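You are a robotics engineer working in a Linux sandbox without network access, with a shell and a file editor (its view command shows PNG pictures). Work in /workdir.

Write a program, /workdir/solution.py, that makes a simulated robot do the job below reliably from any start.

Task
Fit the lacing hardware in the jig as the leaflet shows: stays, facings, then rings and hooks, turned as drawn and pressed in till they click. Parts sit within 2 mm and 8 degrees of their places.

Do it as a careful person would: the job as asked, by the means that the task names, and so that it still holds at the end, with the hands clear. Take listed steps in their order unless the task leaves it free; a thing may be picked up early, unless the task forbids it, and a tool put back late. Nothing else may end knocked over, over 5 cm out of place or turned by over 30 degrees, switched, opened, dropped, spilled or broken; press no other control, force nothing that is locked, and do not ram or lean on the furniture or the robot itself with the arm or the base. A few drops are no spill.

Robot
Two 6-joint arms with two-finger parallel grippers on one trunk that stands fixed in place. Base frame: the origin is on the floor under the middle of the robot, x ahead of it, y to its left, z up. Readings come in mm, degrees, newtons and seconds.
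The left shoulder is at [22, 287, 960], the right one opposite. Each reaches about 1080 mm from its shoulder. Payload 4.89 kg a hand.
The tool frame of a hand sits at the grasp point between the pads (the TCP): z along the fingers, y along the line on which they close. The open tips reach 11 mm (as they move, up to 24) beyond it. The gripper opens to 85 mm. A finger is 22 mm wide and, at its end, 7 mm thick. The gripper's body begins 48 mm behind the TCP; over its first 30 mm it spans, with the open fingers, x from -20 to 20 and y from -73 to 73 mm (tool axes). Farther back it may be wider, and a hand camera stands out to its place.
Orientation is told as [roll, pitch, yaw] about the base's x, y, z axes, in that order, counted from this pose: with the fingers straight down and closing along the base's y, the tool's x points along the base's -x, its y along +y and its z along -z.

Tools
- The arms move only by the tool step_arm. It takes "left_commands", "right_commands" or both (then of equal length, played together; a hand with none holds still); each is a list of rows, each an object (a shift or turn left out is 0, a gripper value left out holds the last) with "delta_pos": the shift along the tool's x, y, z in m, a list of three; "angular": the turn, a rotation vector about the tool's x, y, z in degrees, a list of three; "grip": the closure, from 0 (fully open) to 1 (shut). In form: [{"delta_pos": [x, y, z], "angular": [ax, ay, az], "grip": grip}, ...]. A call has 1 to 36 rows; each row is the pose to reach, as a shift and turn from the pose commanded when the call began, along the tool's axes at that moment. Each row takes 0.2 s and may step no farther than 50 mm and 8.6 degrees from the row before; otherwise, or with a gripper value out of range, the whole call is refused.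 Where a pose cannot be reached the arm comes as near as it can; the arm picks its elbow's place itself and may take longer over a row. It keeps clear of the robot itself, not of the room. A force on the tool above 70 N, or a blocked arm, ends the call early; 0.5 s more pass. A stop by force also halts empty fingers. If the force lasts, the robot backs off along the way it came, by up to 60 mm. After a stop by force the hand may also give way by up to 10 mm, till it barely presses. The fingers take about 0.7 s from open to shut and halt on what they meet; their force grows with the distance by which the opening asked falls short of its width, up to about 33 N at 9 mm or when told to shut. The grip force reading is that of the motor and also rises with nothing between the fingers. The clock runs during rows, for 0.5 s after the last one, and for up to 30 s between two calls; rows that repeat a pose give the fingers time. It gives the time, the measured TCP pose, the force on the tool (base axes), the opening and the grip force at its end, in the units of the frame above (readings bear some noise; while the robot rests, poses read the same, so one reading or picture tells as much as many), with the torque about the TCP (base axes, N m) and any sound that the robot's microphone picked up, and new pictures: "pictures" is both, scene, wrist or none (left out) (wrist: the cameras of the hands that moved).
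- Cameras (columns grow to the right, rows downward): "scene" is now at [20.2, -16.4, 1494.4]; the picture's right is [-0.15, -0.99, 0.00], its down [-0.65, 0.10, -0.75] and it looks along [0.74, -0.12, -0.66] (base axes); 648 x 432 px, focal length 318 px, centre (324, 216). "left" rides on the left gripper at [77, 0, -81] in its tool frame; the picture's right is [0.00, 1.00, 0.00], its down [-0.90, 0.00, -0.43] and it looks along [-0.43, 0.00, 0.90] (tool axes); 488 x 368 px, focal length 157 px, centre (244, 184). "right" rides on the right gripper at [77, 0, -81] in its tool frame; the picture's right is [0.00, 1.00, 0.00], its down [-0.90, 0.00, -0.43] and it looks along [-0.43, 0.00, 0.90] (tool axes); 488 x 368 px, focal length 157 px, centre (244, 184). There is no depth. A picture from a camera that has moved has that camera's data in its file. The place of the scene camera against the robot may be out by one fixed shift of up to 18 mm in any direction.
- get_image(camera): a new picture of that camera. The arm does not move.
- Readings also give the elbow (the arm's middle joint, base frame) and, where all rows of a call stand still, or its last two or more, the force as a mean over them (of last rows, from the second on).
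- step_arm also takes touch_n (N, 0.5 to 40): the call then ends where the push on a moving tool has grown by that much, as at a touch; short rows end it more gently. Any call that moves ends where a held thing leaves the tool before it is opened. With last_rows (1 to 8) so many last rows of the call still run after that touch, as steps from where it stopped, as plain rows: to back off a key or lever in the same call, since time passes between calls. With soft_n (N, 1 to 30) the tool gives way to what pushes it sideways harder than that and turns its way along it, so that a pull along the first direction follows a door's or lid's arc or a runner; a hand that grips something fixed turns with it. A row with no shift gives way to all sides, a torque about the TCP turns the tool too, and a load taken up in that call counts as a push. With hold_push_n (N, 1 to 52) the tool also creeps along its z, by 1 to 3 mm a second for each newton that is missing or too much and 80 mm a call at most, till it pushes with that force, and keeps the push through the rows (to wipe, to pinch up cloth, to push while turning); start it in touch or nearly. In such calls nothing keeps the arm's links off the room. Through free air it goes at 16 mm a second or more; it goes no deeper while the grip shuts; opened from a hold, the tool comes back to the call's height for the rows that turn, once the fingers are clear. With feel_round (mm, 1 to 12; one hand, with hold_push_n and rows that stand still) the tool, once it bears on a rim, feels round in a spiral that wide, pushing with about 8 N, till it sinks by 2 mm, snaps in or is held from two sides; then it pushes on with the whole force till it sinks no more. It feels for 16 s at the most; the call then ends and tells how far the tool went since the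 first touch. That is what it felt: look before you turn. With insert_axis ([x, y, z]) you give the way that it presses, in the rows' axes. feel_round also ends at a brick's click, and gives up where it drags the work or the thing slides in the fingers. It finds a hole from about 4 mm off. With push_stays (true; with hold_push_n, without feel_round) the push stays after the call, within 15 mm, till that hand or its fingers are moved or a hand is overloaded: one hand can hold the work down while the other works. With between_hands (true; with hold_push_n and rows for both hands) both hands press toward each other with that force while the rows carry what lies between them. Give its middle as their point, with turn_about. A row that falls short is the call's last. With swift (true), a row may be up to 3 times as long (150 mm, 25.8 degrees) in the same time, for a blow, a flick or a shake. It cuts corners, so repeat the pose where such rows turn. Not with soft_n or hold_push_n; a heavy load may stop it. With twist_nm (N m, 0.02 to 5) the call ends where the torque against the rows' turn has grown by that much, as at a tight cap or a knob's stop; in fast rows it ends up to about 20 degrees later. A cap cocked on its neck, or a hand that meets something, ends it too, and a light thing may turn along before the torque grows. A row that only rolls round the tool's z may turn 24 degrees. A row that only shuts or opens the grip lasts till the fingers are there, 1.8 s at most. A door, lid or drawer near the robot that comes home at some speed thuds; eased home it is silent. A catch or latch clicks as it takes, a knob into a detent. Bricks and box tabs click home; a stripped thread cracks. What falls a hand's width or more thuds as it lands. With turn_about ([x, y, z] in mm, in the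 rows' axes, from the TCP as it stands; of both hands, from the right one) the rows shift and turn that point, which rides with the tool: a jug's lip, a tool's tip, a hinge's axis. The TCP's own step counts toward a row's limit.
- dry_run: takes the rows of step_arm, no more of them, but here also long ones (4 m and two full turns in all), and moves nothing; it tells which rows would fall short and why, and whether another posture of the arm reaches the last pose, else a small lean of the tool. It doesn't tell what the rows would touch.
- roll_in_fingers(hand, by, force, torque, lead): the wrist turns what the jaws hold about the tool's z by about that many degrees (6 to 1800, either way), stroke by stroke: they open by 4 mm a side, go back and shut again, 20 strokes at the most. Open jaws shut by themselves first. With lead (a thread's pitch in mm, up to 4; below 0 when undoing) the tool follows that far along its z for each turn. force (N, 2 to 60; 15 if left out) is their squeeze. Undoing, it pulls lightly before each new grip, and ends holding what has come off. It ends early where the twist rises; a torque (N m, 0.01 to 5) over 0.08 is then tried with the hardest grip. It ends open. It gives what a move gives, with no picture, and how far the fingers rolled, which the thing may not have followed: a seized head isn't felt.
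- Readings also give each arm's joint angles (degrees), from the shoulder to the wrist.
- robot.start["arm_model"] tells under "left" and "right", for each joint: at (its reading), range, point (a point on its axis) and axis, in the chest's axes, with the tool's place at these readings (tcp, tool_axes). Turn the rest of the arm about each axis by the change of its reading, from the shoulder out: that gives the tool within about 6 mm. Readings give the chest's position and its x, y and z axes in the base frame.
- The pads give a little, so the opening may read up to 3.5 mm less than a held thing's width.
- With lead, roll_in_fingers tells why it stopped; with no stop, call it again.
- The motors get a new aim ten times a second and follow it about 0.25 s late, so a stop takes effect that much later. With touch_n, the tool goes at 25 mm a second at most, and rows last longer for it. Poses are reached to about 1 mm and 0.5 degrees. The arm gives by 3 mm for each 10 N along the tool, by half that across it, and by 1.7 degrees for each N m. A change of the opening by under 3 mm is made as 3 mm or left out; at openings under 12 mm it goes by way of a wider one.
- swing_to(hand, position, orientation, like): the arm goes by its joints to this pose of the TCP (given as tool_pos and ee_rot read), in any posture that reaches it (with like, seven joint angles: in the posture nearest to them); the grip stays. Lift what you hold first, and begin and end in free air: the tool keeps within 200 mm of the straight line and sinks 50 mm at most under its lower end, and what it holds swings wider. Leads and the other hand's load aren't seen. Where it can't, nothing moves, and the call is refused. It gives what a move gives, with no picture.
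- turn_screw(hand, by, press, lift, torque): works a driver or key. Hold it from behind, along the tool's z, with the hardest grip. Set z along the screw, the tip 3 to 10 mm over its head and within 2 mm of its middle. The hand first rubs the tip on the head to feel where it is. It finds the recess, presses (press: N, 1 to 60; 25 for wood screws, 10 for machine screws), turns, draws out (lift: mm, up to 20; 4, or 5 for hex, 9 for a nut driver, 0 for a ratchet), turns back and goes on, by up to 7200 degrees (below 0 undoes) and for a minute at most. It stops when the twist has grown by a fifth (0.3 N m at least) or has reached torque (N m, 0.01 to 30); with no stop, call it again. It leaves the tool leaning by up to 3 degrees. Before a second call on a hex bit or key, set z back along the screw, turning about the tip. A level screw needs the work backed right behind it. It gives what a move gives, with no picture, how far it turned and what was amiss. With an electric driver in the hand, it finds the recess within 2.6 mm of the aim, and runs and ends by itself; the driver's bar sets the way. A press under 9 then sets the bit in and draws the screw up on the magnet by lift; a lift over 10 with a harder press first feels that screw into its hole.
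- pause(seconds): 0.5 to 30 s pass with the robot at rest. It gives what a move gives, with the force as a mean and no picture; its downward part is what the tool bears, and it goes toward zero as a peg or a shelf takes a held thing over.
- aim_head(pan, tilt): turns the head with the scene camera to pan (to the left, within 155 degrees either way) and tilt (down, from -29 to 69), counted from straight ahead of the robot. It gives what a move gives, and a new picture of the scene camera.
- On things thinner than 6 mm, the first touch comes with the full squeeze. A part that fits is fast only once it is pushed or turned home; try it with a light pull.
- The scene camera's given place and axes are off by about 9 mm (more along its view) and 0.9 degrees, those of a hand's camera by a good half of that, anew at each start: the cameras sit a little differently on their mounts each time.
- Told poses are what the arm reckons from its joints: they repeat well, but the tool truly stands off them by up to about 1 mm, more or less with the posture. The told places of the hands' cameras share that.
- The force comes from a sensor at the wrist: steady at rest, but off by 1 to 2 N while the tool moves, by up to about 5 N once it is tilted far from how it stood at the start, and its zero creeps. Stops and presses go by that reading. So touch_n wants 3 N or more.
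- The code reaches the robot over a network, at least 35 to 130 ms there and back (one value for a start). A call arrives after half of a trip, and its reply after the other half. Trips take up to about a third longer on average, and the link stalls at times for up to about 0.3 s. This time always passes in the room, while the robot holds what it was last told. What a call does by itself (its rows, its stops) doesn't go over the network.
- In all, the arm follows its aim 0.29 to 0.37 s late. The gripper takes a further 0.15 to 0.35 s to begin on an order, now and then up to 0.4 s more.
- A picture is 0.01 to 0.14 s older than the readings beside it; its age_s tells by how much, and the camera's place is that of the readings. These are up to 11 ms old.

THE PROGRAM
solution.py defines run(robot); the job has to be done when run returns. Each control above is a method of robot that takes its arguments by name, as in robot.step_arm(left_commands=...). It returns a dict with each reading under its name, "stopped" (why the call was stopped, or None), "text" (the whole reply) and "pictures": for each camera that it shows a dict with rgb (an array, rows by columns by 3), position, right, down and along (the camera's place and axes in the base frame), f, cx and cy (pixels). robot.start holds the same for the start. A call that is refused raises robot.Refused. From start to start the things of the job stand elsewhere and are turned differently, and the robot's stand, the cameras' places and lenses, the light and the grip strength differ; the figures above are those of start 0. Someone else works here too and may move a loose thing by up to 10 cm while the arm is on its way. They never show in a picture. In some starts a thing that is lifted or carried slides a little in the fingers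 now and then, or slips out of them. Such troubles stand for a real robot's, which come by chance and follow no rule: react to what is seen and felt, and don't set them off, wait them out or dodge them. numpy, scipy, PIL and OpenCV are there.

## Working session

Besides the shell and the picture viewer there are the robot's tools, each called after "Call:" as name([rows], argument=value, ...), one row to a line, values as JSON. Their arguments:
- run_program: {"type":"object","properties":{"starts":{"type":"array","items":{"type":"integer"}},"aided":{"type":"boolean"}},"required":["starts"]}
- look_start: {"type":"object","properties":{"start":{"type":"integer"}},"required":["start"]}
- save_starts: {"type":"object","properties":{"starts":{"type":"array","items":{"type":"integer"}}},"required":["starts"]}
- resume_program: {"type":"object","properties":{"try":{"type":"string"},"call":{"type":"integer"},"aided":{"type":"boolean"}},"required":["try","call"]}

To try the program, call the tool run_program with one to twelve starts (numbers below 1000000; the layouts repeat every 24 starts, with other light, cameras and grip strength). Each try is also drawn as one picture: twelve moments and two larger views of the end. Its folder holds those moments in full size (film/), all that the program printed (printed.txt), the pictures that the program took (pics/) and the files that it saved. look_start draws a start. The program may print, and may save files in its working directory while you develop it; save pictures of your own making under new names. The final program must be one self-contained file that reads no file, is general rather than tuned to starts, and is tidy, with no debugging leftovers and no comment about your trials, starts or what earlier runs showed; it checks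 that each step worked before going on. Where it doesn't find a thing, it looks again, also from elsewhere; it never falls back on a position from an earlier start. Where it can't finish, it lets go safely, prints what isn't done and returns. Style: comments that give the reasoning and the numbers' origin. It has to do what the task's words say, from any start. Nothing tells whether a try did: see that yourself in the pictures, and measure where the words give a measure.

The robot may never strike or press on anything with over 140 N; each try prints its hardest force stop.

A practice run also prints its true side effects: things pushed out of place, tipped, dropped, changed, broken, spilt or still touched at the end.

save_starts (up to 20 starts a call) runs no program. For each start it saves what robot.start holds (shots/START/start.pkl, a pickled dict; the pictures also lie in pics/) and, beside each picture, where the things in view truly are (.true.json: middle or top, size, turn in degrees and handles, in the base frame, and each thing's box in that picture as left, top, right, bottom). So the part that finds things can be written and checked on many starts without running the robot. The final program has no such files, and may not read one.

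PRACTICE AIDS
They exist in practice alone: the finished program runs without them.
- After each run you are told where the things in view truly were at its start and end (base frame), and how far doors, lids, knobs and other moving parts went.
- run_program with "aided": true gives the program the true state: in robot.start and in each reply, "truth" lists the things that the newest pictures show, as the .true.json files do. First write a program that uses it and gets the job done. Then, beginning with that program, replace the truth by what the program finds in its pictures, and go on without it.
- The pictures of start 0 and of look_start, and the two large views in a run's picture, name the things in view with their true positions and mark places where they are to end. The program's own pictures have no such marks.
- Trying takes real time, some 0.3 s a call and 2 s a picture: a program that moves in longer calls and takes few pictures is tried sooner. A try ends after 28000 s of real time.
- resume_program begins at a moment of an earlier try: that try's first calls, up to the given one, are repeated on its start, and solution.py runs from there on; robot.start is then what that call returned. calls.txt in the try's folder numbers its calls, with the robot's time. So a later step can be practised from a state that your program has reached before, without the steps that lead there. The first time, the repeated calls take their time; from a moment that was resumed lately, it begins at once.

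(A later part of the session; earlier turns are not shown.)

```bash
cd /workdir; cat src/c_parts.py src/d_find.py src/d_strip.py
```

```text
# ------------------------------------------------------------------ rings and hooks
# Part frame: origin where the pin leaves the plate, z up when fitted, y toward the loop
# or the hook's back wall. The shapes were fitted to close pictures of the parts.

PIN = 9


def lump(half_width, y0, y1, z0, z1, radii, x=0):
    """Surface points and normals of a box with edges rounded by radii along x, y, z."""
    low, high, radii = np.array([x - half_width, y0, z0]), np.array([x + half_width, y1, z1]), np.array(radii)
    points = np.stack(np.meshgrid(*(np.linspace(a, b, int((b - a) / .25) + 2) for a, b in zip(low, high))), -1)
    points = points[((points == low) | (points == high)).any(-1)]
    core = np.clip(points, low + radii, high - radii)
    out = unit((points - core) / radii)
    return np.hstack([core + radii * out, unit(out / radii)])


def plate(half_width, nose, back):
    return [lump(half_width, nose, back, 0, 2.4, (4, 4, .2)), lump(half_width, nose + 4, back, 0, 2.4, (.4, .4, .4)),
            lump(1.6, -1.6, 1.6, -PIN, 0, (1.6, 1.6, 4)), lump(1.6, -1.6, 1.6, -5, .5, (1.6, 1.6, .2))]


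def hook(half_width, tongue, top):
    return plate(half_width, -8.1, 8.4) + [
        lump(tongue, 6, 8.4, 1, top, (.6, .6, .6)),  # back wall
        lump(tongue, -5, 8.4, top - 2.4, top, (.6, .6, .6)),  # tongue
        lump(2.9, -6.3, -.5, 1.2, 3.6, (2.9, 2.9, 1.2))]  # dome


def ring():
    bow = [(x, y, y) for x, y, _ in heading(np.linspace(0, 180, 36)) * 7.5 + 12.35 * Y]
    return plate(5.7, -7.3, 8.9) + [
        lump(5.5, 4, 10.3, 1, 7.4, (2, 2, 2)),  # barrel
        lump(4.7, -6.4, 3, 0, 4.7, (4.7, 4.7, 2.35))] + [  # dome, then the loop's wire
        lump(1, a - 1, b + 1, 3.1, 5.1, (1, 1, 1), x) for x, a, b in bow + [(-7.5, 8, 12.35), (7.5, 8, 12.35)]]


def strokes(image, spread, floor):
    """An image's edges as complex numbers of twice their angle, so that light on dark
    counts like dark on light. Their strength is taken against that of the edges nearby."""
    slope = cv2.Sobel(image, -1, 1, 0, scale=1 / 8) + 1j * cv2.Sobel(image, -1, 0, 1, scale=1 / 8)
    twice = (slope ** 2).sum(2)
    strength = np.sqrt(abs(twice))
    return twice / (strength + 1e-6) / (cv2.GaussianBlur(strength, (0, 0), spread) + floor)


def pairs(field):
    return np.stack([field.real, field.imag], -1).astype(np.float32)


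def yellow(rgb):
    return (rgb[..., 1] - rgb[..., 2]) / (rgb[..., 1] + 5)


def facing(along):
    """Frames whose z runs along the given directions."""
    right = unit(np.cross(along, (.01, .02, 1)))
    return np.stack([right, np.cross(unit(along), right), unit(along)], -1)


class Patch:
    """A piece of a view, redrawn on the x-y plane of a frame, and its edges."""

    CELL, HALF = .5, 80  # mm a pixel, and pixels from the middle to the border

    def __init__(self, view, frame, neighbours=(), half=(HALF, HALF), cell=CELL):
        self.camera, self.cell, half = rigid(frame[:3, :3], view.eye), cell, np.array(half, int)
        origin = carry(inv(self.camera), frame[:3, 3])
        self.distance, self.centre = origin[2], half - origin[:2] / cell
        points = carry(frame, plane(*(np.arange(-n, n + 1) * cell for n in half), 0).swapaxes(0, 1))
        self.rgb = cv2.remap(view.rgb.astype(np.float32), view.pixels(points).astype(np.float32), None,
                             cv2.INTER_CUBIC, borderMode=cv2.BORDER_REPLICATE).clip(0, 255)
        light = np.log(cv2.GaussianBlur(self.rgb, (0, 0), .6) + 12)
        grey = light.mean(2, keepdims=True)
        # Colour weighs three times: shadows have none, so it tells a part from its shadow.
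        edges = strokes(np.dstack([grey, 1.5 * (light - grey)]), 3, .03)
        taken = np.zeros(edges.shape, np.uint8)  # edges that a known neighbour accounts for
        for other in neighbours:
            u, v = np.rint(self.pixels(carry(other.pose, other.shape.points))).clip(0, 2 * half).astype(int).T
            taken[v, u] = 1
        self.edges = pairs(edges * view.shows(points, 1, anywhere=True) * (1 - cv2.dilate(taken, None)))

    def pixels(self, points):
        local = (points - self.camera[:3, 3]) @ self.camera[:3, :3]
        return self.centre + local[..., :2] / local[..., 2:] * self.distance / self.cell


def close_up(view, point, neighbours=()):
    """What a camera aimed straight at a point would see round it."""
    return Patch(view, rigid(facing(point - view.eye), point), neighbours)


class Shape:
    """A kind of part: its surface, and its outlines from all sides."""

    SIDES, SPINS = 300, 30  # both about 12 degrees apart

    def __init__(self, name, lumps, sure, grips):
        self.name, self.sure, self.grips, cloud = name, sure, grips, np.vstack(lumps)
        cloud = cloud[np.unique(np.rint(cloud[:, :3] / .25), axis=0, return_index=True)[1]]
        self.points, self.normals = cloud[:, :3].astype(np.float32), cloud[:, 3:].astype(np.float32)
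        self.low, self.high = self.points.min(0), self.points.max(0)
        self.sparse = self.points[np.unique(np.rint(self.points / 1.3), axis=0, return_index=True)[1]]
        self.middle = (self.low + self.high) / 2
        self.half = int(norm(self.points - self.middle, axis=1).max()) + 2
        k = np.arange(self.SIDES) + .5  # a Fibonacci spiral spreads the sides evenly
        up = 1 - 2 * k / self.SIDES
        self.sides = facing(heading(137.508 * k) * np.sqrt(1 - up ** 2)[:, None] + up[:, None] * Z)
        self.outlines = None

    def draw(self, seen, distance):
        """Edges and depths of the part at a pose in a camera's frame, and where that drawing is centred."""
        # Each point fills its whole cell, which would fatten the part by 0.2 mm all round.
        points, normals = carry(seen, self.points - .2 * self.normals), self.normals @ seen[:3, :3].T
        order = np.flatnonzero(dot(points, normals) < .2 * distance)
        order = order[np.argsort(-points[order, 2])]
        points, middle, half = points[order], carry(seen, self.middle), 2 * self.half + 4
        corner = np.rint(middle[:2] / middle[2] * distance / Patch.CELL) - half
        u, v = (np.rint(points[:, :2] / points[:, 2:] * distance / Patch.CELL) - corner).clip(0, 2 * half).astype(int).T
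        image = np.zeros((2 * half + 1, 2 * half + 1, 4), np.float32)
        image[v, u] = np.c_[normals[order], points[:, 2]]
        solid = image[..., 3:] > 0
        depth = np.where(solid, image[..., 3:], middle[2] + 25).astype(np.float32)
        soft = cv2.GaussianBlur(np.dstack([.5 * image[..., :3], solid, depth / 25]).astype(np.float32), (0, 0), .8)
        return strokes(soft, 3, .12), cv2.erode(depth, np.ones((5, 5))), corner, solid[..., 0]

    def edges(self, pose, patch, count=300):
        """Points of the part that make edges in a patch, and the strokes that they should meet there."""
        seen = inv(patch.camera) @ pose
        field, depth, corner, _ = self.draw(seen, patch.distance)
        v, u = np.nonzero(abs(field) > .55)
        v, u = v[::len(v) // count + 1], u[::len(u) // count + 1]
        rays = np.c_[(np.c_[u, v] + corner) * Patch.CELL / patch.distance, np.ones(len(u))]
        weight = np.sqrt((abs(field) > .55).sum()) / len(u)
        return carry(inv(seen), rays * depth[v, u][:, None]), pairs(field[v, u]) * weight

    def colour(self, pose, patches):
        """How yellow the part is at a pose, and how bright against the lighter things round it."""
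        inside = carry(pose, self.sparse[self.sparse[:, 2] > 0] * .8)
        seen = [lookup(patch.rgb, patch.pixels(inside)) for patch in patches]
        return np.mean([(np.median(yellow(rgb)), np.median(rgb.mean(1)) / np.percentile(patch.rgb.mean(2), 75))
                        for rgb, patch in zip(seen, patches)], 0)

    def coarse(self, field):
        return cv2.GaussianBlur(field, (0, 0), 1.4)[::2, ::2]

    def guesses(self, patches, point, reach, count):
        """Poses within reach (mm) of a point whose outlines best meet the edges in all patches."""
        if self.outlines is None:
            drawn = [self.draw(shift(Z * 80) @ rigid(side.T) @ shift(-self.middle), 80)[0] for side in self.sides]
            self.outlines = unit(np.array([self.coarse(pairs(field))[2:-2, 2:-2].ravel() for field in drawn]))
        spins = np.arange(self.SPINS) * 360 / self.SPINS
        turns = (turn(spins[:, None] * Z)[:, None, :3, :3] @ self.sides.swapaxes(1, 2)).reshape(-1, 3, 3)
        steps = np.arange(-reach, reach + .1, 1.25)
        places = point + grid(steps, steps, steps)
        places = places[norm(places - point, axis=1) <= reach]
        tables, size, half = [], 2 * self.half + 1, self.half + reach
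        for patch in patches:
            # Spin the picture instead of the outlines; one product then tries all sides at all shifts.
            table = np.empty((self.SPINS, self.SIDES, (2 * reach + 1) ** 2), np.float32)
            for k, spin in enumerate(spins):
                warp = cv2.getRotationMatrix2D((Patch.HALF,) * 2, spin, 1)
                warp[:, 2] += 2 * half - Patch.HALF
                field = self.coarse(cv2.warpAffine(patch.edges, warp, (4 * half + 1,) * 2))
                field = pairs((field @ (1, 1j)) * np.exp(-2j * np.radians(spin)))
                windows = np.lib.stride_tricks.sliding_window_view(field, (size, size, 2))
                table[k] = self.outlines @ windows.reshape(-1, size * size * 2).T
            seen = patch.camera[:3, :3].T @ turns
            side = cKDTree(self.sides[:, :, 2]).query(seen[:, 2])[1]
            rest = seen @ self.sides[side]
            spin = np.rint(np.arctan2(rest[:, 1, 0], rest[:, 0, 0]) / 2 / np.pi * self.SPINS).astype(int) % self.SPINS
            spot = (patch.pixels(places) - Patch.HALF) @ (1, 1j) * Patch.CELL * np.exp(-1j * np.radians(spins))[:, None]
            u, v = np.moveaxis(np.rint(pairs(spot)).clip(-reach, reach).astype(int) + reach, -1, 0)
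            tables.append((table[spin, side], spin, v * (2 * reach + 1) + u))
        hopeful = np.argsort(-sum(table.max(1) for table, _, _ in tables))[:1200]
        scores = sum(np.take_along_axis(table[hopeful], spot[spin[hopeful]], 1) for table, spin, spot in tables)
        poses = (rigid(turns[hopeful], places[scores.argmax(1)]) @ shift(-self.middle))[np.argsort(-scores.max(1))]
        kept = []
        while len(poses) and len(kept) < count:
            kept.append(poses[0])
            poses = poses[norm(turn_of(inv(poses[0]) @ poses), axis=1) > 24]
        return kept

    def settle(self, patches, pose, shares, doubt=(4, 4, 4, .7, .7, .7)):
        """Moves a pose to where its edges meet the pictures' best; gives the score and the pose."""
        for share in shares:
            edges = [self.edges(pose, patch) for patch in patches]
            pose = climb(lambda poses: agreement(patches, edges, poses), pose, self.middle, share * np.array(doubt))
        return agreement(patches, [self.edges(pose, patch) for patch in patches], pose[None])[0], pose


def agreement(patches, edges, poses):
    return np.mean([(lookup(patch.edges, patch.pixels(carry(poses, points))) * wanted).sum((1, 2))
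                    for patch, (points, wanted) in zip(patches, edges)], 0)


def climb(score, pose, middle, doubt, rounds=6, tries=60):
    """Seeks the best pose nearby: tries some at random, and draws the next ones like the best fifth."""
    chance, mean = np.random.default_rng(0), np.zeros(6)
    for _ in range(rounds):
        steps = chance.normal(size=(tries // 2, 6)) * doubt
        steps = mean + np.vstack([steps, -steps])
        best = steps[np.argsort(-score(pose @ shift(middle) @ twist(steps) @ shift(-middle)))[:tries // 5]]
        doubt = .3 * doubt + .7 * np.sqrt(((best - mean) ** 2).mean(0))
        mean = best.mean(0)
    return pose @ shift(middle) @ twist(mean) @ shift(-middle)


# With each shape: the score that lies between those of real parts and of other busy spots, and its sure
# grips: the axis, the points that the pads touch and a cost. Flat faces hold best; on its round loop a
# ring can flip over. The first two grips are near enough to the pin to press it in.
RING = Shape("ring", ring(), 19, [(X, [(-5.9, 0, 1.6), (5.9, 1, 1.6)], 0), (Y, [(0, -7.6, 1.6), (0, 21.1, 4.1)], 20),
                                  (X, [(-8.7, 10.5, 4.1), (8.7, 10.5, 4.1)], 20)])
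BLACK = Shape("black hook", hook(6.8, 4.7, 11.7), 17,
              [(Y, [(0, -8.3, 1.6), (0, 8.5, 1.6)], 0), (X, [(-7, 0, 1.6), (7, 4, 1.6)], 4)])
SILVER = Shape("silver hook", hook(5.7, 3.3, 9.8), 13,
               [(Y, [(0, -8.3, 1.6), (0, 8.5, 1.6)], 0), (X, [(-6, 0, 1.6), (6, 4, 1.6)], 4)])
# The leaflet: from TOE on, four rings, the black locking hook and three silver speed hooks.
ROW = [RING] * 4 + [BLACK] + [SILVER] * 3


class Part:
    def __init__(self, shape, pose):
        self.shape, self.pose = shape, pose

    @property
    def middle(self):
        return carry(self.pose, self.shape.middle)

    @property
    def points(self):
        return carry(self.pose, self.shape.sparse)

    @property
    def box(self):
        return np.array([self.points.min(0), self.points.max(0)])

    def hole(self, holes=TRAY_HOLES):
        """The hole that the part stands in, if any."""
        apart = norm(holes - self.pose[:3, 3], axis=1)
        return holes[apart.argmin()] if apart.min() < 2.5 and angle(self.pose[:3, 2], Z) < 12 else None

    def askew(self):
        """If the part is stuck aslant in a hole of the tray: the same part, upright."""
        apart = norm(TRAY_HOLES - carry(self.pose, -4 * Z), axis=1)
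        if apart.min() < 3.5 and 10 < angle(self.pose[:3, 2], Z) < 35:
            return Part(self.shape, shift(TRAY_HOLES[apart.argmin()]) @ turn(Z * bearing(self.pose[:3, 0])))
        return None

    def rests(self):
        """A real part lies neither in other work, deep in a fixture nor high in the air. Its pin may be in a hole."""
        if box_gap(self.middle, KEEP_OUT) < 0:
            return False
        pin = carry(self.pose, -6 * Z)
        in_hole = norm((HOLES - pin)[:, :2], axis=1).min() < 3.5
        return -2.5 < box_gap(self.points[self.shape.sparse[:, 2] > (0 if in_hole else -PIN)], SOLIDS).min() < 8


HOLES = np.vstack([TRAY_HOLES] + [jig_holes(side, JIG_FLOOR) for side in (-1, 1)])


def surface(points):
    """The height of the fixtures under each point."""
    inside = ((points[..., None, :2] > SOLIDS[:, 0, :2]) & (points[..., None, :2] < SOLIDS[:, 1, :2])).all(-1)
    return (inside * SOLIDS[:, 1, 2]).max(-1)


def clarity(view, points, border=6):
    """From 0 to 1, how well a view shows points: from near by, and from above."""
    sight = view.eye - points
    return (view.shows(points, border) * np.clip((58 - angle(sight, Z)) / 25, 0, 1)
            * np.clip((260 - norm(sight, axis=-1)) / 140, 0, 1))


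def busy_map(views, holes):
    """Spots over the bench, and how much the views show edges of mixed directions there.

    The fixtures' edges are straight and shadows are soft, so this singles out small parts.
    """
    spots = plane(np.arange(-140, 240, 2.), np.arange(-500, 370, 2.), 0)
    spots[..., 2] = surface(spots) + 6
    total, weight = 0, 1e-3
    for view in views:
        light = np.log(cv2.GaussianBlur(view.rgb.astype(np.float32), (0, 0), .7) + 12)
        twice = ((cv2.Sobel(light, -1, 1, 0) + 1j * cv2.Sobel(light, -1, 0, 1)) ** 2).mean(2)
        edges = pairs(twice / (abs(twice) + .16))
        for hole in holes[find_holes(view, holes, 2)[0]]:
            rim = view.pixels(hole + HOLE_RIM * heading(np.arange(0, 360, 30)))
            cv2.fillConvexPoly(edges, np.rint(rim).astype(np.int32), 0)
        busy = cv2.GaussianBlur(norm(edges, axis=2), (0, 0), 5) - norm(cv2.GaussianBlur(edges, (0, 0), 5), axis=2)
        clear = clarity(view, spots)
        total, weight = total + clear * view.sample(spots, busy), weight + clear
    return spots, total / weight * (weight > .15)


def best_views(views, point, count):
    """The clearest views of a point, from different sides."""
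    worth, chosen = np.array([clarity(view, point, 15) for view in views]), []
    while len(chosen) < count and worth.max() > .05:
        chosen.append(views[worth.argmax()])
        worth *= [min(angle(view.eye - point, chosen[-1].eye - point) / 35, 1) for view in views]
    return chosen


def recognise(views, point, others, reach, count):
    """The part near a point, if there is one, and its score's lead over other turns of it."""
    neighbours = [other for other in others if norm(other.middle - point) < 50]
    patches = [close_up(view, point, neighbours) for view in views]
    # Brass reads about 0.6 on this scale, wood 0.3 to 0.45, steel and the bench 0.
    brass = np.mean([(yellow(patch.rgb[55:-55, 55:-55]) > .5).mean() for patch in patches]) > .03
    for shapes in [[RING]] * int(brass) + [[SILVER, BLACK]]:
        found = []
        for shape in shapes:
            fits = [shape.settle(patches, pose, [1.5]) for pose in shape.guesses(patches, point, reach, count)]
            fits = [shape.settle(patches, pose, [1, .5]) for _, pose in sorted(fits, key=first)[count // 2:]]
            fits = [(score, pose) for score, pose in fits if Part(shape, pose).rests()]
            if fits:
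                score, pose = max(fits, key=first)
                rivals = [rival for rival, other in fits if norm(turn_of(inv(pose) @ other)) > 30]
                tint, shine = shape.colour(pose, patches)
                if score > shape.sure and (tint > .35 if shape is RING else tint < .18):
                    # The black hook is the larger, with more edges to score with. It must win by the
                    # more, the brighter the thing is: black shines about 0.2, silver mostly over 0.4.
                    handicap = .85 + shine if shape is BLACK else 1
                    found.append((score / handicap, score / max(rivals + [shape.sure]), Part(shape, pose)))
        if found:
            _, lead, part = max(found, key=first)
            hole = part.hole()
            if hole is not None:  # the hole leaves nothing open but the part's turn and a little play
                upright = shift(hole) @ turn(Z * bearing(part.pose[:3, 0]))
                part.pose = part.shape.settle(patches, upright, [1, .5], (0, 0, 2, .2, .2, 0))[1]
            return part, lead
    return None, 0


# ------------------------------------------------------------------ stays and facings
# Strip frame: origin on the top face, amid the holes, on the line of the first four.

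class Strip:
    def __init__(self, kind, side):
        self.kind, self.side, self.thick = kind, side, STRIPS[kind]["thick"]
        self.name = f"{'near' if side < 0 else 'far'} {kind}"
        self.pose = shift((side * STRIPS[kind]["rack_x"], RACK_Y, RACK_TOP + self.thick))
        # The first strip's place on the rack is free for all, and within reach of both arms.
        self.relay = shift((-STRIPS["stay"]["rack_x"], RACK_Y, RACK_TOP + self.thick))
        self.seat = shift((side * ROW_X, 0, STRIPS[kind]["seat"] + self.thick))
        self.holes = row_holes(side)
        corners = np.c_[STRIP_OUTLINE * (side, 1), np.zeros(len(STRIP_OUTLINE))]
        sides = np.roll(corners, -1, 0) - corners
        outline = [(corner + way * share, np.cross(Z, unit(way))) for corner, way in zip(corners, sides)
                   for share in np.arange(1, norm(way), 2) / norm(way)]
        rims = [(hole + 2.1 * way, way) for hole in self.holes for way in heading(np.arange(0, 360, 20))]
        self.rim, normals = np.array(outline + rims).swapaxes(0, 1)
        self.strokes = pairs((normals @ (1, 1j, 0)) ** 2) / len(normals)

    @property
    def points(self):
        return carry(self.pose, self.rim)

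    def edges_at(self, y):
        """The strip's two long edges at a place along it."""
        outer, inner = STRIP_OUTLINE[8:1:-1], STRIP_OUTLINE[11:]
        return np.array([(self.side * np.interp(y, edge[:, 1], edge[:, 0]), y, 0) for edge in (inner, outer)])

    def search(self, view, guesses, reach, cell):
        """The best match of outline and holes within reach (mm) of any of the guessed poses."""
        half = np.rint(np.array([40, 110]) / cell).astype(int)
        drawn = np.zeros((*(2 * half[::-1] + 1), 2), np.float32)
        u, v = (np.rint(self.rim[:, :2] / cell).astype(int) + half).T
        np.add.at(drawn, (v, u), self.strokes)
        drawn, margin, found = cv2.GaussianBlur(drawn, (0, 0), .7), int(reach / cell), []
        for guess in guesses:
            patch = Patch(view, guess, half=half + margin, cell=cell)
            fit = cv2.matchTemplate(patch.edges, drawn, cv2.TM_CCORR)
            v, u = np.unravel_index(fit.argmax(), fit.shape)
            pose = guess @ shift(cell * np.array([u - margin, v - margin, 0]))
            found.append((fit.max() * self.has_colour(view, pose), pose))
        return max(found, key=first)

    def has_colour(self, view, pose):
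        """Red over green is about 0.35 on leather, 0.2 on wood and under 0.1 on a stay."""
        points = carry(pose, self.holes + (self.side * 7, 0, 0))
        red, green, _ = np.median(view.sample(points), 0) + 1
        return 1 - green / red > .24 if self.kind == "facing" else 1 - green / red < .14

    def settle(self, views, pose, doubt):
        """Moves a pose within its doubt to where the edges meet best; gives the score and the pose."""
        for cell, share in ((1.5, 1), (1, .5), (.5, .25), (.5, .12)):
            patches = [Patch(view, pose, half=(55 / cell, 125 / cell), cell=cell) for view in views]
            edges = [(self.rim, self.strokes)] * len(views)
            pose = climb(lambda poses: agreement(patches, edges, poses), pose, np.zeros(3), share * np.array(doubt))
        shown = np.mean([view.shows(carry(pose, self.rim), anywhere=True) for view in views])
        return agreement(patches, edges, pose[None])[0] / max(shown, .4), pose

    def rest(self, pose):
        """Takes a seen pose. Its height is only good to 1 mm, so on the rack the rack's own is better."""
        rack = RACK_TOP + self.thick
        if abs(carry(pose, self.holes)[:, 2] - rack).max() < 2.2:
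            pose = shift((*pose[:2, 3], rack)) @ turn(Z * bearing(pose[:3, 0]))
        self.pose = pose

    def fall(self, pose):
        """Takes the pose that it should have come to lie in, had it slipped from the fingers at the given one."""
        self.pose = shift(Z * (surface(carry(pose, self.rim)).max() + self.thick - pose[2, 3])) @ pose

    def seated(self):
        """An end that rides on the jig's rim is seen 0.6 mm higher still, as all heights are."""
        miss, rim = self.miss(), JIG_RIM + self.thick - self.seat[2, 3]
        return abs(miss[:, :2]).max() < 1.3 and miss[:, 2].max() < .6 + rim / 2

    def miss(self):
        """How far the end holes lie from their places in the jig."""
        return carry(self.pose, self.holes[[0, -1]]) - carry(self.seat, self.holes[[0, -1]])
```

```bash
cd /workdir; sed -n 334,352p src/a_base.py; sed -n 1,45p src/b_hand.py; cat st.py lg.sh; cat tmp/s3.py
```

```text
            found.append(k)
            pixels.append(view.pixels(holes[k] + middle))
    return np.array(found, int), np.reshape(pixels, (-1, 2))


def fit_holes(views, pose, holes, doubt, reach=3, anywhere=False):
    """Moves a thing with holes, within its doubt (3 turns, 3 shifts), to where views show it.

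    Gives the pose and the number of sightings that agree with it to 0.6 pixels.
    """
    def misses(x):
        places = carry(pose @ twist(x), holes)
        return np.concatenate([view.pixels(places[k]) - pixels for view, (k, pixels) in zip(views, found)])

    x = np.zeros(6)
    for reach, scale in ((reach, 1), (2, .2)):
        found = [find_holes(view, carry(pose @ twist(x), holes), reach, anywhere) for view in views]
        x = least_squares(lambda x: np.r_[misses(x).ravel(), .15 * x / doubt], x, loss="soft_l1", f_scale=scale).x
    return pose @ twist(x), int((norm(misses(x), axis=1) < .6).sum())


# ------------------------------------------------------------------ moving and looking

FREE = 25  # gap in transit: more than the tallest loose part (21 mm) can take up
BERTH = 8  # gap to what is no part of the job: more than the arm's model is out


class Hand:
    """One arm. Its methods take and give poses in the board frame."""

    def __init__(self, job, name):
        self.job, self.name = job, name
        self.mirror = np.array([1, 1 if name == "left" else -1, 1])
        self.board = rigid()  # the board in the base frame, as this arm reckons it
        self.mount = CAMERA
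        self.aim = self.home = self.reading  # rows count from the commanded pose
        self.opening = 85

    def read(self, what):
        return self.job.reply[f"{self.name}_{what}"]

    @property
    def reading(self):
        roll, pitch, yaw = self.read("ee_rot")
        return shift(self.read("tool_pos")) @ turn(Z * yaw) @ turn(Y * pitch) @ turn(X * roll) @ DOWN

    @property
    def pose(self):
        return inv(self.board) @ self.aim

    @property
    def measured(self):
        return inv(self.board) @ self.reading

    def outward(self, point):
        """The compass angle from this arm's shoulder to a point."""
        way = point - carry(inv(self.board), SHOULDER * self.mirror)
        return np.degrees(np.arctan2(way[1], way[0]))

    def reaches(self, poses, slack=0):
        """Keeps off the stretched elbow (817 mm), the straight wrist and the joints' stops."""
        stretch, bend, swing, roll = posture(self.mirror, self.board @ poses)
        return ((stretch < 803 + slack) & (stretch > 250) & (bend > -50) & (bend < 255)
                & (abs(swing - 90) < 65 + slack) & (abs(roll) < 168 + slack / 3))
"""One line per handling step of a run: python3 st.py 019_start0 [from_time]"""
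import sys,re
def lines(run):
    for l in open(f'/workdir/runs/{run}/log.txt'):
        l=re.sub(r'array\(|np.float64','',l.rstrip()); l=re.sub(r' +',' ',l).replace('[ ','[').replace(']),',']'); yield l
def r(s): return ','.join(f'{float(x):.0f}' for x in re.findall(r'-?\d+\.?\d*',s))
out=[]; t0=float(sys.argv[2]) if len(sys.argv)>2 else 0; t=0
for l in lines(sys.argv[1]):
    m=re.match(r'\[(\d+) v(\d+) c(\d+)\] *(.*)',l)
    if m: t,v,c,b=int(m[1]),m[2],m[3],m[4]
    if t<t0: continue
    if not m:
        if l.startswith(('trying','END','ODD','MISS','no ','<run','Type','Value','Runt','Index','Attr','Name')): out.append('\n !'+l.replace('trying again: ','')[:90])
        continue
    if b.startswith('inspect'):
        k=re.match(r'inspect \[(.*?)\] -> (\w+) (?:\[(.*?)\] yaw (\S+) t(\d+)( HOLE)?)? ?\((.*?)\) (.*)',b)
        if not k: out.append('\n?'+b[:60]); continue
        if k[2]=='None': out.append(f'\n{t} v{v} none@{r(k[1])}'+(' TRUE '+k[8][:40] if len(k[8])>4 else '')); continue
        T=re.findall(r"'(\w+)', \[(.*?)\] (\S+), (\d+)",k[8]); e=''
        if T:
            import numpy as np
            P=np.array(k[3].split(),float); n,p,y,tl=min(T,key=lambda x:np.linalg.norm(np.array(x[1].split(','),float)-P))
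            d=np.linalg.norm(np.array(p.split(','),float)-P)
            if n.replace('bra','rin')!=k[2] or d>2 or abs(int(tl)-int(k[5]))>8 or (int(tl)<40 and abs((float(y)-float(k[4])+180)%360-180)>5): e=f' WRONG({n} {r(p)} y{y} t{tl})'
        out.append(f'\n{t} v{v} {k[2]}@{r(k[3])} t{k[5]}{"H" if k[6] else ""}{e}')
    elif b.startswith('DO'):
        w=b.split(); d=dict(zip(w[3::2],w[4::2]))
        if w[1]=='shift_part': out.append(f" {w[2][0]} k{d['kind']} {d['pick']}>{d['pitch']} l{float(d['lean']):.0f}{'A' if d['aimed']=='1' else ''} c{float(d['cost']):.0f} w{d['width']}")
        else: out.append(f" {w[1]} {w[2][0]} {d['pick']}"+(f" l{d['lean']}" if 'lean' in d else ''))
    elif b.startswith('took'): out.append('/'+b.split()[1])
    elif b.startswith('FIT'):
        T=re.findall(r"'(\w+)', \[(.*?)\] (\S+), (\d+)",b); out.append(' OK' if 'True' in b else ' NOCLICK')
    elif b.startswith('press') and b.split(')')[1].split()[0].isdigit(): out.append(' feel')
    elif b.startswith('PRESSED'): out.append(' '+b)
    elif b.startswith('ROUND'): out.append(f'\n{t} round '+b[6:].replace('0. 0. 0. 0. 0. 0.','')[:60])
    elif b.startswith('SURVEY'): out.append(f'\n{t} '+b[:9])
    elif b.startswith('strip'): out.append(f'\n{t} '+' '.join(b.split()[1:3])[:11])
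print(''.join(out))
#!/bin/bash
# compact log
sed -e 's/array(//g; s/np.float64(\([^)]*\))/\1/g; s/\]), /] /g; s/  */ /g; s/\[ /[/g' runs/$1/log.txt | grep -v '^ *[~^]*$' | grep -v '^ r = f(self' | grep -v 'in g$' | grep -v '^left_\|^right_' | cut -c1-${2:-210}
import re,glob,collections,numpy as np,sys
tot=collections.defaultdict(collections.Counter); per=collections.defaultdict(collections.Counter)
for f in sorted(glob.glob('/workdir/runs/0*/log.txt')):
    if int(f.split('/')[-2][:3])<int(sys.argv[1]): continue
    L=[re.sub(r' +',' ',re.sub(r'array\(|np.float64','',l)).replace('[ ','[') for l in open(f)]
    last=None
    for i,l in enumerate(L):
        if ' inspect ' in l and '-> None' not in l: last=l.split('-> ')[1][:48]
        if ' DO ' in l and ('shift_part' in l or 'fit_part' in l) and last:
            w=l.split(' DO ')[1].split(); d=dict(zip(w[2::2],w[3::2]))
            j=i+1
            while j<len(L) and ' DO ' not in L[j] and ' inspect ' not in L[j]: j+=1
            blk=L[i:j]; key=(last[:3] if last[:3]=='rin' else 'hook',d.get('kind'),w[0][:3])
            took=[float(b.split('took ')[1].split()[0]) for b in blk if 'took' in b]; lg=[float(b.split(' w ')[1].split()[0]) for b in blk if 'let go' in b]
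            if not took: r='nograsp'
            elif any('slipped' in b for b in blk): r='slip'
            elif lg and abs(lg[0]-took[0])>1.5: r='flip'
            elif abs(took[0]-float(d['width']))>1.5: r='early'
            else: r='ok'
            tot[key][r]+=1; per[f.split('/')[-2]][r]+=1
for k in sorted(tot,key=str): print(k,dict(tot[k]))
for k in per: print(k,dict(per[k]))
```

```bash
cd /workdir; ./lg.sh 028 200 | head -150
```

```text
sed: can't read runs/028/log.txt: No such file or directory
```

```bash
cd /workdir; ls runs | tail -12; ./lg.sh 028_start34 220 | head -150
```

```text
025_start8
026_start25
026_start26
026_start27
026_start28
026_start29
026_start31
026_start32
026_start34
026_start35
027_start34
028_start34
[1978 v0 c0] SEAT 15 silver hook
[1985 v2 c2] inspect [-17. -315.6 10. ] -> sil [-16. -314.8 9.1] yaw -178 t177 (2, 1.16) [('sil', [-16.8, -315. , 9.2] 176.0, 180)]
[1985 v2 c2] DO shift_part right pick 15 width 12 kind 1 cost 125.4 opening 20 pitch 65 lean 100.1 sink -9.5 aimed 0 hole 5
[2001 v2 c6] grip 8.8 11.9 14.4
[2002 v2 c7] took 11.9 at [-0.2 -0.2 0.1]
[2009 v2 c8] hover sil [-26.5 -201.4 37.4] yaw 15 t100 [('sil', [-26. , -201.9, 38.1] 19.0, 101)]
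[2012 v2 c9] let go [-22.6 -217.6 40.6] F [3.5, 1.0, 3.3] w 11.9 
[2014 v2 c10] grip 18.9 19.1 0.1
[2027 v5 c14] inspect [-27. -201. 28.1] -> sil [-26.2 -204.1 27.6] yaw 18 t91 (3, 1.43) [('sil', [-27. , -204. , 27.1] 18.0, 90)]
[2027 v5 c14] DO shift_part right pick 8 width 12 kind 1 cost 45.5 opening 20 pitch -80 lean 3.7 sink 7.3 aimed 1 hole 0
[2041 v5 c18] grip 8.8 11.9 10.8
[2042 v5 c19] took 11.9 at [0.1 0.3 -0.1]
[2050 v5 c20] hover sil [-71.3 -165. 37. ] yaw -120 t3 [('sil', [-71. , -165. , 37.1] -120.0, 3)]
[2053 v5 c21] let go [-86.2 -156.5 34.1] F [1.1, -1.6, 3.6] w 11.9 
[2054 v5 c22] grip 18.9 18.5 0.0
[2062 v7 c25] inspect [-71.4 -165.3 21.1] -> sil [-70.9 -165.1 19.4] yaw -122 t0 HOLE (2, 1.38) [('sil', [-71. , -165. , 19.1] -120.0, 0)]
[2062 v7 c25] DO fit_part right pick 0 width 16.8 kind 0 cost 22 opening 24.8 lean 0
[2078 v7 c29] grip 13.600000000000001 17.2 13.2
[2079 v7 c30] took 17.2 at [0.1 -0. -0.1]
trying again: something slipped out of the right hand
[2082 v7 c31] let go [-38.6 -83.8 69.1] F [-0.3, 0.7, 0.5] w 13.9 the held thing left the 
[2083 v7 c32] grip 20.9 20.8 0.1
[2099 v13 c39] ROUND [0. 0. 0. 0. 0. 0.] 16 sil [-43.1 -79.2 36. ] yaw 108 t112
[2108 v15 c41] inspect [-43.1 -79.2 36. ] -> sil [-42.9 -79.3 36. ] yaw 126 t110 (2, 1.84) [('sil', [-43.2, -79. , 36.1] 107.0, 108)]
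[2108 v15 c41] DO shift_part right pick 60 width 16.8 kind 0 cost 90 opening 24.8 pitch -10 lean 39.9 sink 2.5 aimed 1 hole 6
[2130 v15 c46] grip 13.600000000000001 17.2 11.5
[2131 v15 c47] took 17.2 at [0.1 0. 0.1]
[2136 v15 c48] hover sil [-24.2 -232.1 35.3] yaw -120 t40 [('sil', [-25. , -232.9, 37.2] -126.0, 40)]
[2139 v15 c49] let go [-29.6 -242.5 45.1] F [1.4, 2.3, 2.1] w 17.2 
[2140 v15 c50] grip 24.2 24.8 0.1
[2148 v17 c53] inspect [-24.2 -232.5 24. ] -> sil [-24.1 -232.8 24.3] yaw -115 t46 (2, 1.49) [('sil', [-24. , -233. , 24.2] -119.0, 46)]
[2148 v17 c53] DO shift_part right pick 3 width 16.8 kind 0 cost 26.4 opening 24.8 pitch -45 lean 1 sink 6.9 aimed 1 hole 6
[2160 v17 c57] grip 13.600000000000001 17.2 11.7
[2161 v17 c58] took 17.2 at [-0.1 -0.3 0.3]
trying again: something slipped out of the right hand
[2164 v17 c59] let go [-33.1 -243.8 60. ] F [1.2, 1.9, 1.7] w 13.5 the held thing left the 
[2165 v17 c60] grip 20.5 20.8 0.1
[2183 v23 c67] ROUND [0. 0. 0. 0. 0. 0.] 16 sil [-14.1 -210.7 25. ] yaw 72 t110
[2193 v25 c69] inspect [-14.1 -210.7 25. ] -> sil [-14.8 -210.3 26. ] yaw 101 t108 (2, 1.52) [('sil', [-14. , -210.9, 25.1] 67.0, 108)]
[2193 v25 c69] DO shift_part right pick 13 width 16.8 kind 0 cost 90.6 opening 24.8 pitch 80 lean 36.3 sink 3.2 aimed 1 hole 0
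[2206 v25 c73] grip 13.600000000000001 17.2 12.3
[2207 v25 c74] took 17.2 at [-0.2 0.1 0. ]
[2212 v25 c75] hover sil [-67.7 -166.9 35.9] yaw -30 t36 [('sil', [-67. , -167. , 36.1] -19.0, 36)]
[2215 v25 c76] let go [-85.6 -157.2 36.7] F [0.1, -0.7, 1.9] w 17.2 the force on the tool ch 
[2216 v25 c77] grip 24.2 24.4 0.1
[2229 v28 c81] inspect [-67.7 -167.3 23.6] -> sil [-59. -168.5 25.3] yaw 162 t108 (3, 1.27) [('sil', [-59. , -168. , 25.1] 160.0, 108)]
[2229 v28 c81] DO shift_part right pick 8 width 16.8 kind 0 cost 66.6 opening 24.8 pitch -75 lean 25.3 sink 6.2 aimed 1 hole 2
[2247 v28 c86] grip 13.600000000000001 16.8 12.2
[2248 v28 c87] took 16.8 at [0. -0. 0.3]
[2253 v28 c88] hover sil [-69. -238.5 36.9] yaw -30 t26 [('sil', [-68.9, -238. , 37.2] -29.0, 26)]
[2256 v28 c89] let go [-84.6 -229.3 38.2] F [1.0, -1.1, 1.6] w 16.8 the force on the tool ch 
[2258 v28 c90] grip 23.8 23.8 0.0
[2268 v30 c93] inspect [-68.9 -238.6 21.4] -> sil [-69.9 -238.2 23.3] yaw -33 t24 (2, 1.5) [('sil', [-69.9, -238. , 23.2] -30.0, 23)]
[2273 v30 c95] grip 0 0.0 33.7
[2279 v30 c97] press (5,) [-71. -236.9 56.4] F [-1.2, 0.9, 4.8] w 0.0 
[2280 v30 c98] PRESSED 5 False
[2288 v32 c100] inspect [-69.9 -238.2 23.3] -> sil [-71.1 -237.2 19.4] yaw -41 t0 HOLE (2, 1.42) [('sil', [-70.9, -237. , 19.2] -41.0, 0)]
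[2288 v32 c100] DO fit_part right pick 0 width 16.8 kind 0 cost 31.8 opening 24.8 lean 0
[2300 v32 c104] grip 13.600000000000001 16.8 14.2
[2302 v32 c105] took 16.8 at [0.2 -0. -0.1]
[2306 v32 c106] hover sil [-38.9 -84.4 45.6] yaw -90 t0 [('sil', [-39.2, -84. , 46.1] -90.0, 2)]
[2310 v32 c108] grip 0 16.8 41.7
[2312 v32 c109] press (22,) [-38.6 -83.8 53.7] F [-4.1, -1.6, 21.6] w 16.8 {'heard': 'snap'}
[2312 v32 c109] let go [-38.6 -83.8 53.7] F [-4.1, -1.6, 21.6] w 16.8 {'heard': 'snap'}
[2314 v32 c110] grip 21.8 21.4 0.1
[2330 v38 c118] FAULTS 16 [[-31., 84.])]
[2330 v38 c118] DO square right pick 0 width 28.7 kind 1 cost 64.7 opening 36.7 lean 0
[2341 v38 c122] grip 0 28.4 41.7
[2343 v38 c123] press (22,) [-24.3 83.6 53. ] F [-4.5, -2.6, 21.4] w 28.4 
[2343 v38 c123] let go [-24.3 83.6 53. ] F [-4.5, -2.6, 21.4] w 28.4 
[2344 v38 c124] grip 33.4 34.0 0.1
[2360 v44 c132] FAULTS 16 [[-31., 84.])]
[2360 v44 c132] DO square right pick 0 width 11.8 kind 0 cost 49.7 opening 16.3 lean 0
[2385 v44 c138] grip 0 12.5 41.9
[2387 v44 c139] press (22,) [-39.4 84.3 53.7] F [-5.6, -2.3, 21.9] w 12.5 
[2387 v44 c139] let go [-39.4 84.3 53.7] F [-5.6, -2.3, 21.9] w 12.5 
[2388 v44 c140] grip 17.5 17.5 0.3
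[2404 v50 c148] FAULTS 16 [[31., 84.] [-31., 84.])]
In doubt: the ring at [31. 84.] clicked, but does not look right.
In doubt: the ring at [-31. 84.] clicked, but does not look right.
[('bra', [25. , 59.9, 29. ] 89.0), ('bra', [-23. , 35.9, 29. ] -91.0), ('bra', [25. , 11.9, 29. ] 90.0), ('bra', [25. , 36.9, 29. ] 86.0), ('bra', [-24.1, 82.9, 29. ] -98.0), ('bra', [-23. , 11.9, 29. ] -89.0), ('bra', [
END fitted 16 laid 4 sim 2417 real 393 cpu 38 mem 237
```

```bash
cd /workdir; python3 tmp/s3.py 17; grep -c . runs/026_start34/log.txt; grep -n -B3 -A1 'slipped' runs/02[4-6]_start*/log.txt | grep 'took\|let go' | sed -e 's/array(//g; s/  */ /g' | cut -c1-150 | head -60
```

```text
('hook', '0', 'fit') {'ok': 45, 'early': 2, 'slip': 2, 'flip': 1}
('hook', '0', 'shi') {'ok': 149, 'nograsp': 5, 'slip': 2, 'early': 1}
('hook', '1', 'shi') {'ok': 52, 'flip': 1, 'early': 2}
('hook', '2', 'shi') {'ok': 57, 'early': 5, 'nograsp': 2}
('rin', '0', 'fit') {'ok': 62, 'nograsp': 1, 'early': 1, 'slip': 3, 'flip': 4}
('rin', '0', 'shi') {'flip': 3, 'ok': 83, 'slip': 3, 'early': 3, 'nograsp': 3}
('rin', '1', 'shi') {'ok': 57, 'early': 11, 'nograsp': 4, 'slip': 3, 'flip': 2}
('rin', '2', 'shi') {'ok': 36, 'early': 21, 'flip': 3, 'nograsp': 2, 'slip': 1}
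018_start0 {'ok': 9, 'early': 3, 'flip': 2}
018_start1 {'ok': 9, 'nograsp': 2, 'slip': 2, 'early': 1}
018_start3 {'ok': 7, 'slip': 1}
019_start0 {'early': 4, 'flip': 1, 'nograsp': 1, 'ok': 18}
019_start1 {'ok': 23, 'early': 4, 'nograsp': 1, 'flip': 1}
019_start2 {'ok': 16, 'early': 2, 'nograsp': 1}
019_start3 {'ok': 30, 'flip': 3, 'early': 2, 'slip': 2}
019_start4 {'ok': 23, 'early': 4, 'nograsp': 3}
019_start6 {'ok': 24, 'nograsp': 4}
019_start9 {'ok': 19, 'early': 2}
025_start8 {'ok': 1}
026_start25 {'ok': 37, 'slip': 1, 'nograsp': 1, 'early': 3}
026_start26 {'ok': 35, 'early': 1, 'nograsp': 1}
026_start27 {'ok': 2, 'early': 1}
026_start28 {'ok': 74, 'flip': 1, 'early': 5, 'slip': 3, 'nograsp': 2}
026_start29 {'ok': 18, 'early': 2, 'slip': 1}
026_start31 {'flip': 3, 'ok': 24, 'slip': 2, 'nograsp': 1}
026_start32 {'ok': 85, 'early': 8, 'flip': 1}
026_start34 {'ok': 41, 'early': 1, 'flip': 2}
026_start35 {'ok': 39, 'early': 3}
027_start34 {'ok': 1}
028_start34 {'ok': 6, 'slip': 2}
298
runs/026_start25/log.txt-64-[589 v72 c180] took 17.2 at [-0. -0. 0.2]
runs/026_start25/log.txt-66-[591 v72 c181] let go [ 14.2 -158.4 65.6] F [-0.4, -1.4, 0.1] w 0.0 the held thing left the 
runs/026_start25/log.txt-83-[734 v87 c226] let go [ -78.6 -161.1 49.8] F [-5.8, 4.1, 11.7] w 18.0 
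runs/026_start27/log.txt-38-[495 v94 c151] let go [-39.7 31.1 55.5] F [1.8, 0.3, 0.1] w 0.0 the held thing left the 
runs/026_start27/log.txt-49-[580 v112 c187] took 26.8 at [-0.2 -0.2 -0.1]
runs/026_start27/log.txt-52-[584 v113 c190] let go [-32.2 52.2 56.1] F [0.0, 0.5, 0.0] w 0.0 the held thing left the 
runs/026_start28/log.txt-155-[1215 v113 c367] let go [ -23.8 -172. 57.4] F [-0.2, 0.4, 0.4] w 0.0 the held thing left the 
runs/026_start28/log.txt-413-[3384 v303 c1018] took 17.3 at [-0.2 0.1 0. ]
runs/026_start28/log.txt-415-[3387 v303 c1019] let go [ -35.7 -210.2 55.8] F [1.9, 0.5, -0.1] w 0.0 the held thing left the 
runs/026_start28/log.txt-504-[4155 v360 c1239] took 16.7 at [-0. 0. 0.]
runs/026_start28/log.txt-506-[4163 v360 c1240] let go [ -53.5 -119. 68.7] F [-0.3, 0.1, -0.6] w 0.0 the held thing left the 
runs/026_start29/log.txt-136-[1065 v103 c332] took 17.5 at [-0.1 0. -0.1]
runs/026_start29/log.txt-138-[1071 v103 c333] let go [ -9.4 -246.1 50.6] F [1.1, -1.2, 1.0] w 0.0 the held thing left the 
runs/026_start31/log.txt-54-[540 v72 c153] let go [ -37.6 -132.2 62.6] F [0.5, 0.6, 0.9] w 0.0 the held thing left the 
runs/026_start31/log.txt-129-[1040 v105 c316] took 28.7 at [-0.2 0.2 -0.2]
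runs/026_start31/log.txt-131-[1042 v105 c317] let go [ -22. -129.9 68.7] F [1.0, -0.1, 0.8] w 0.0 the held thing left the 
```

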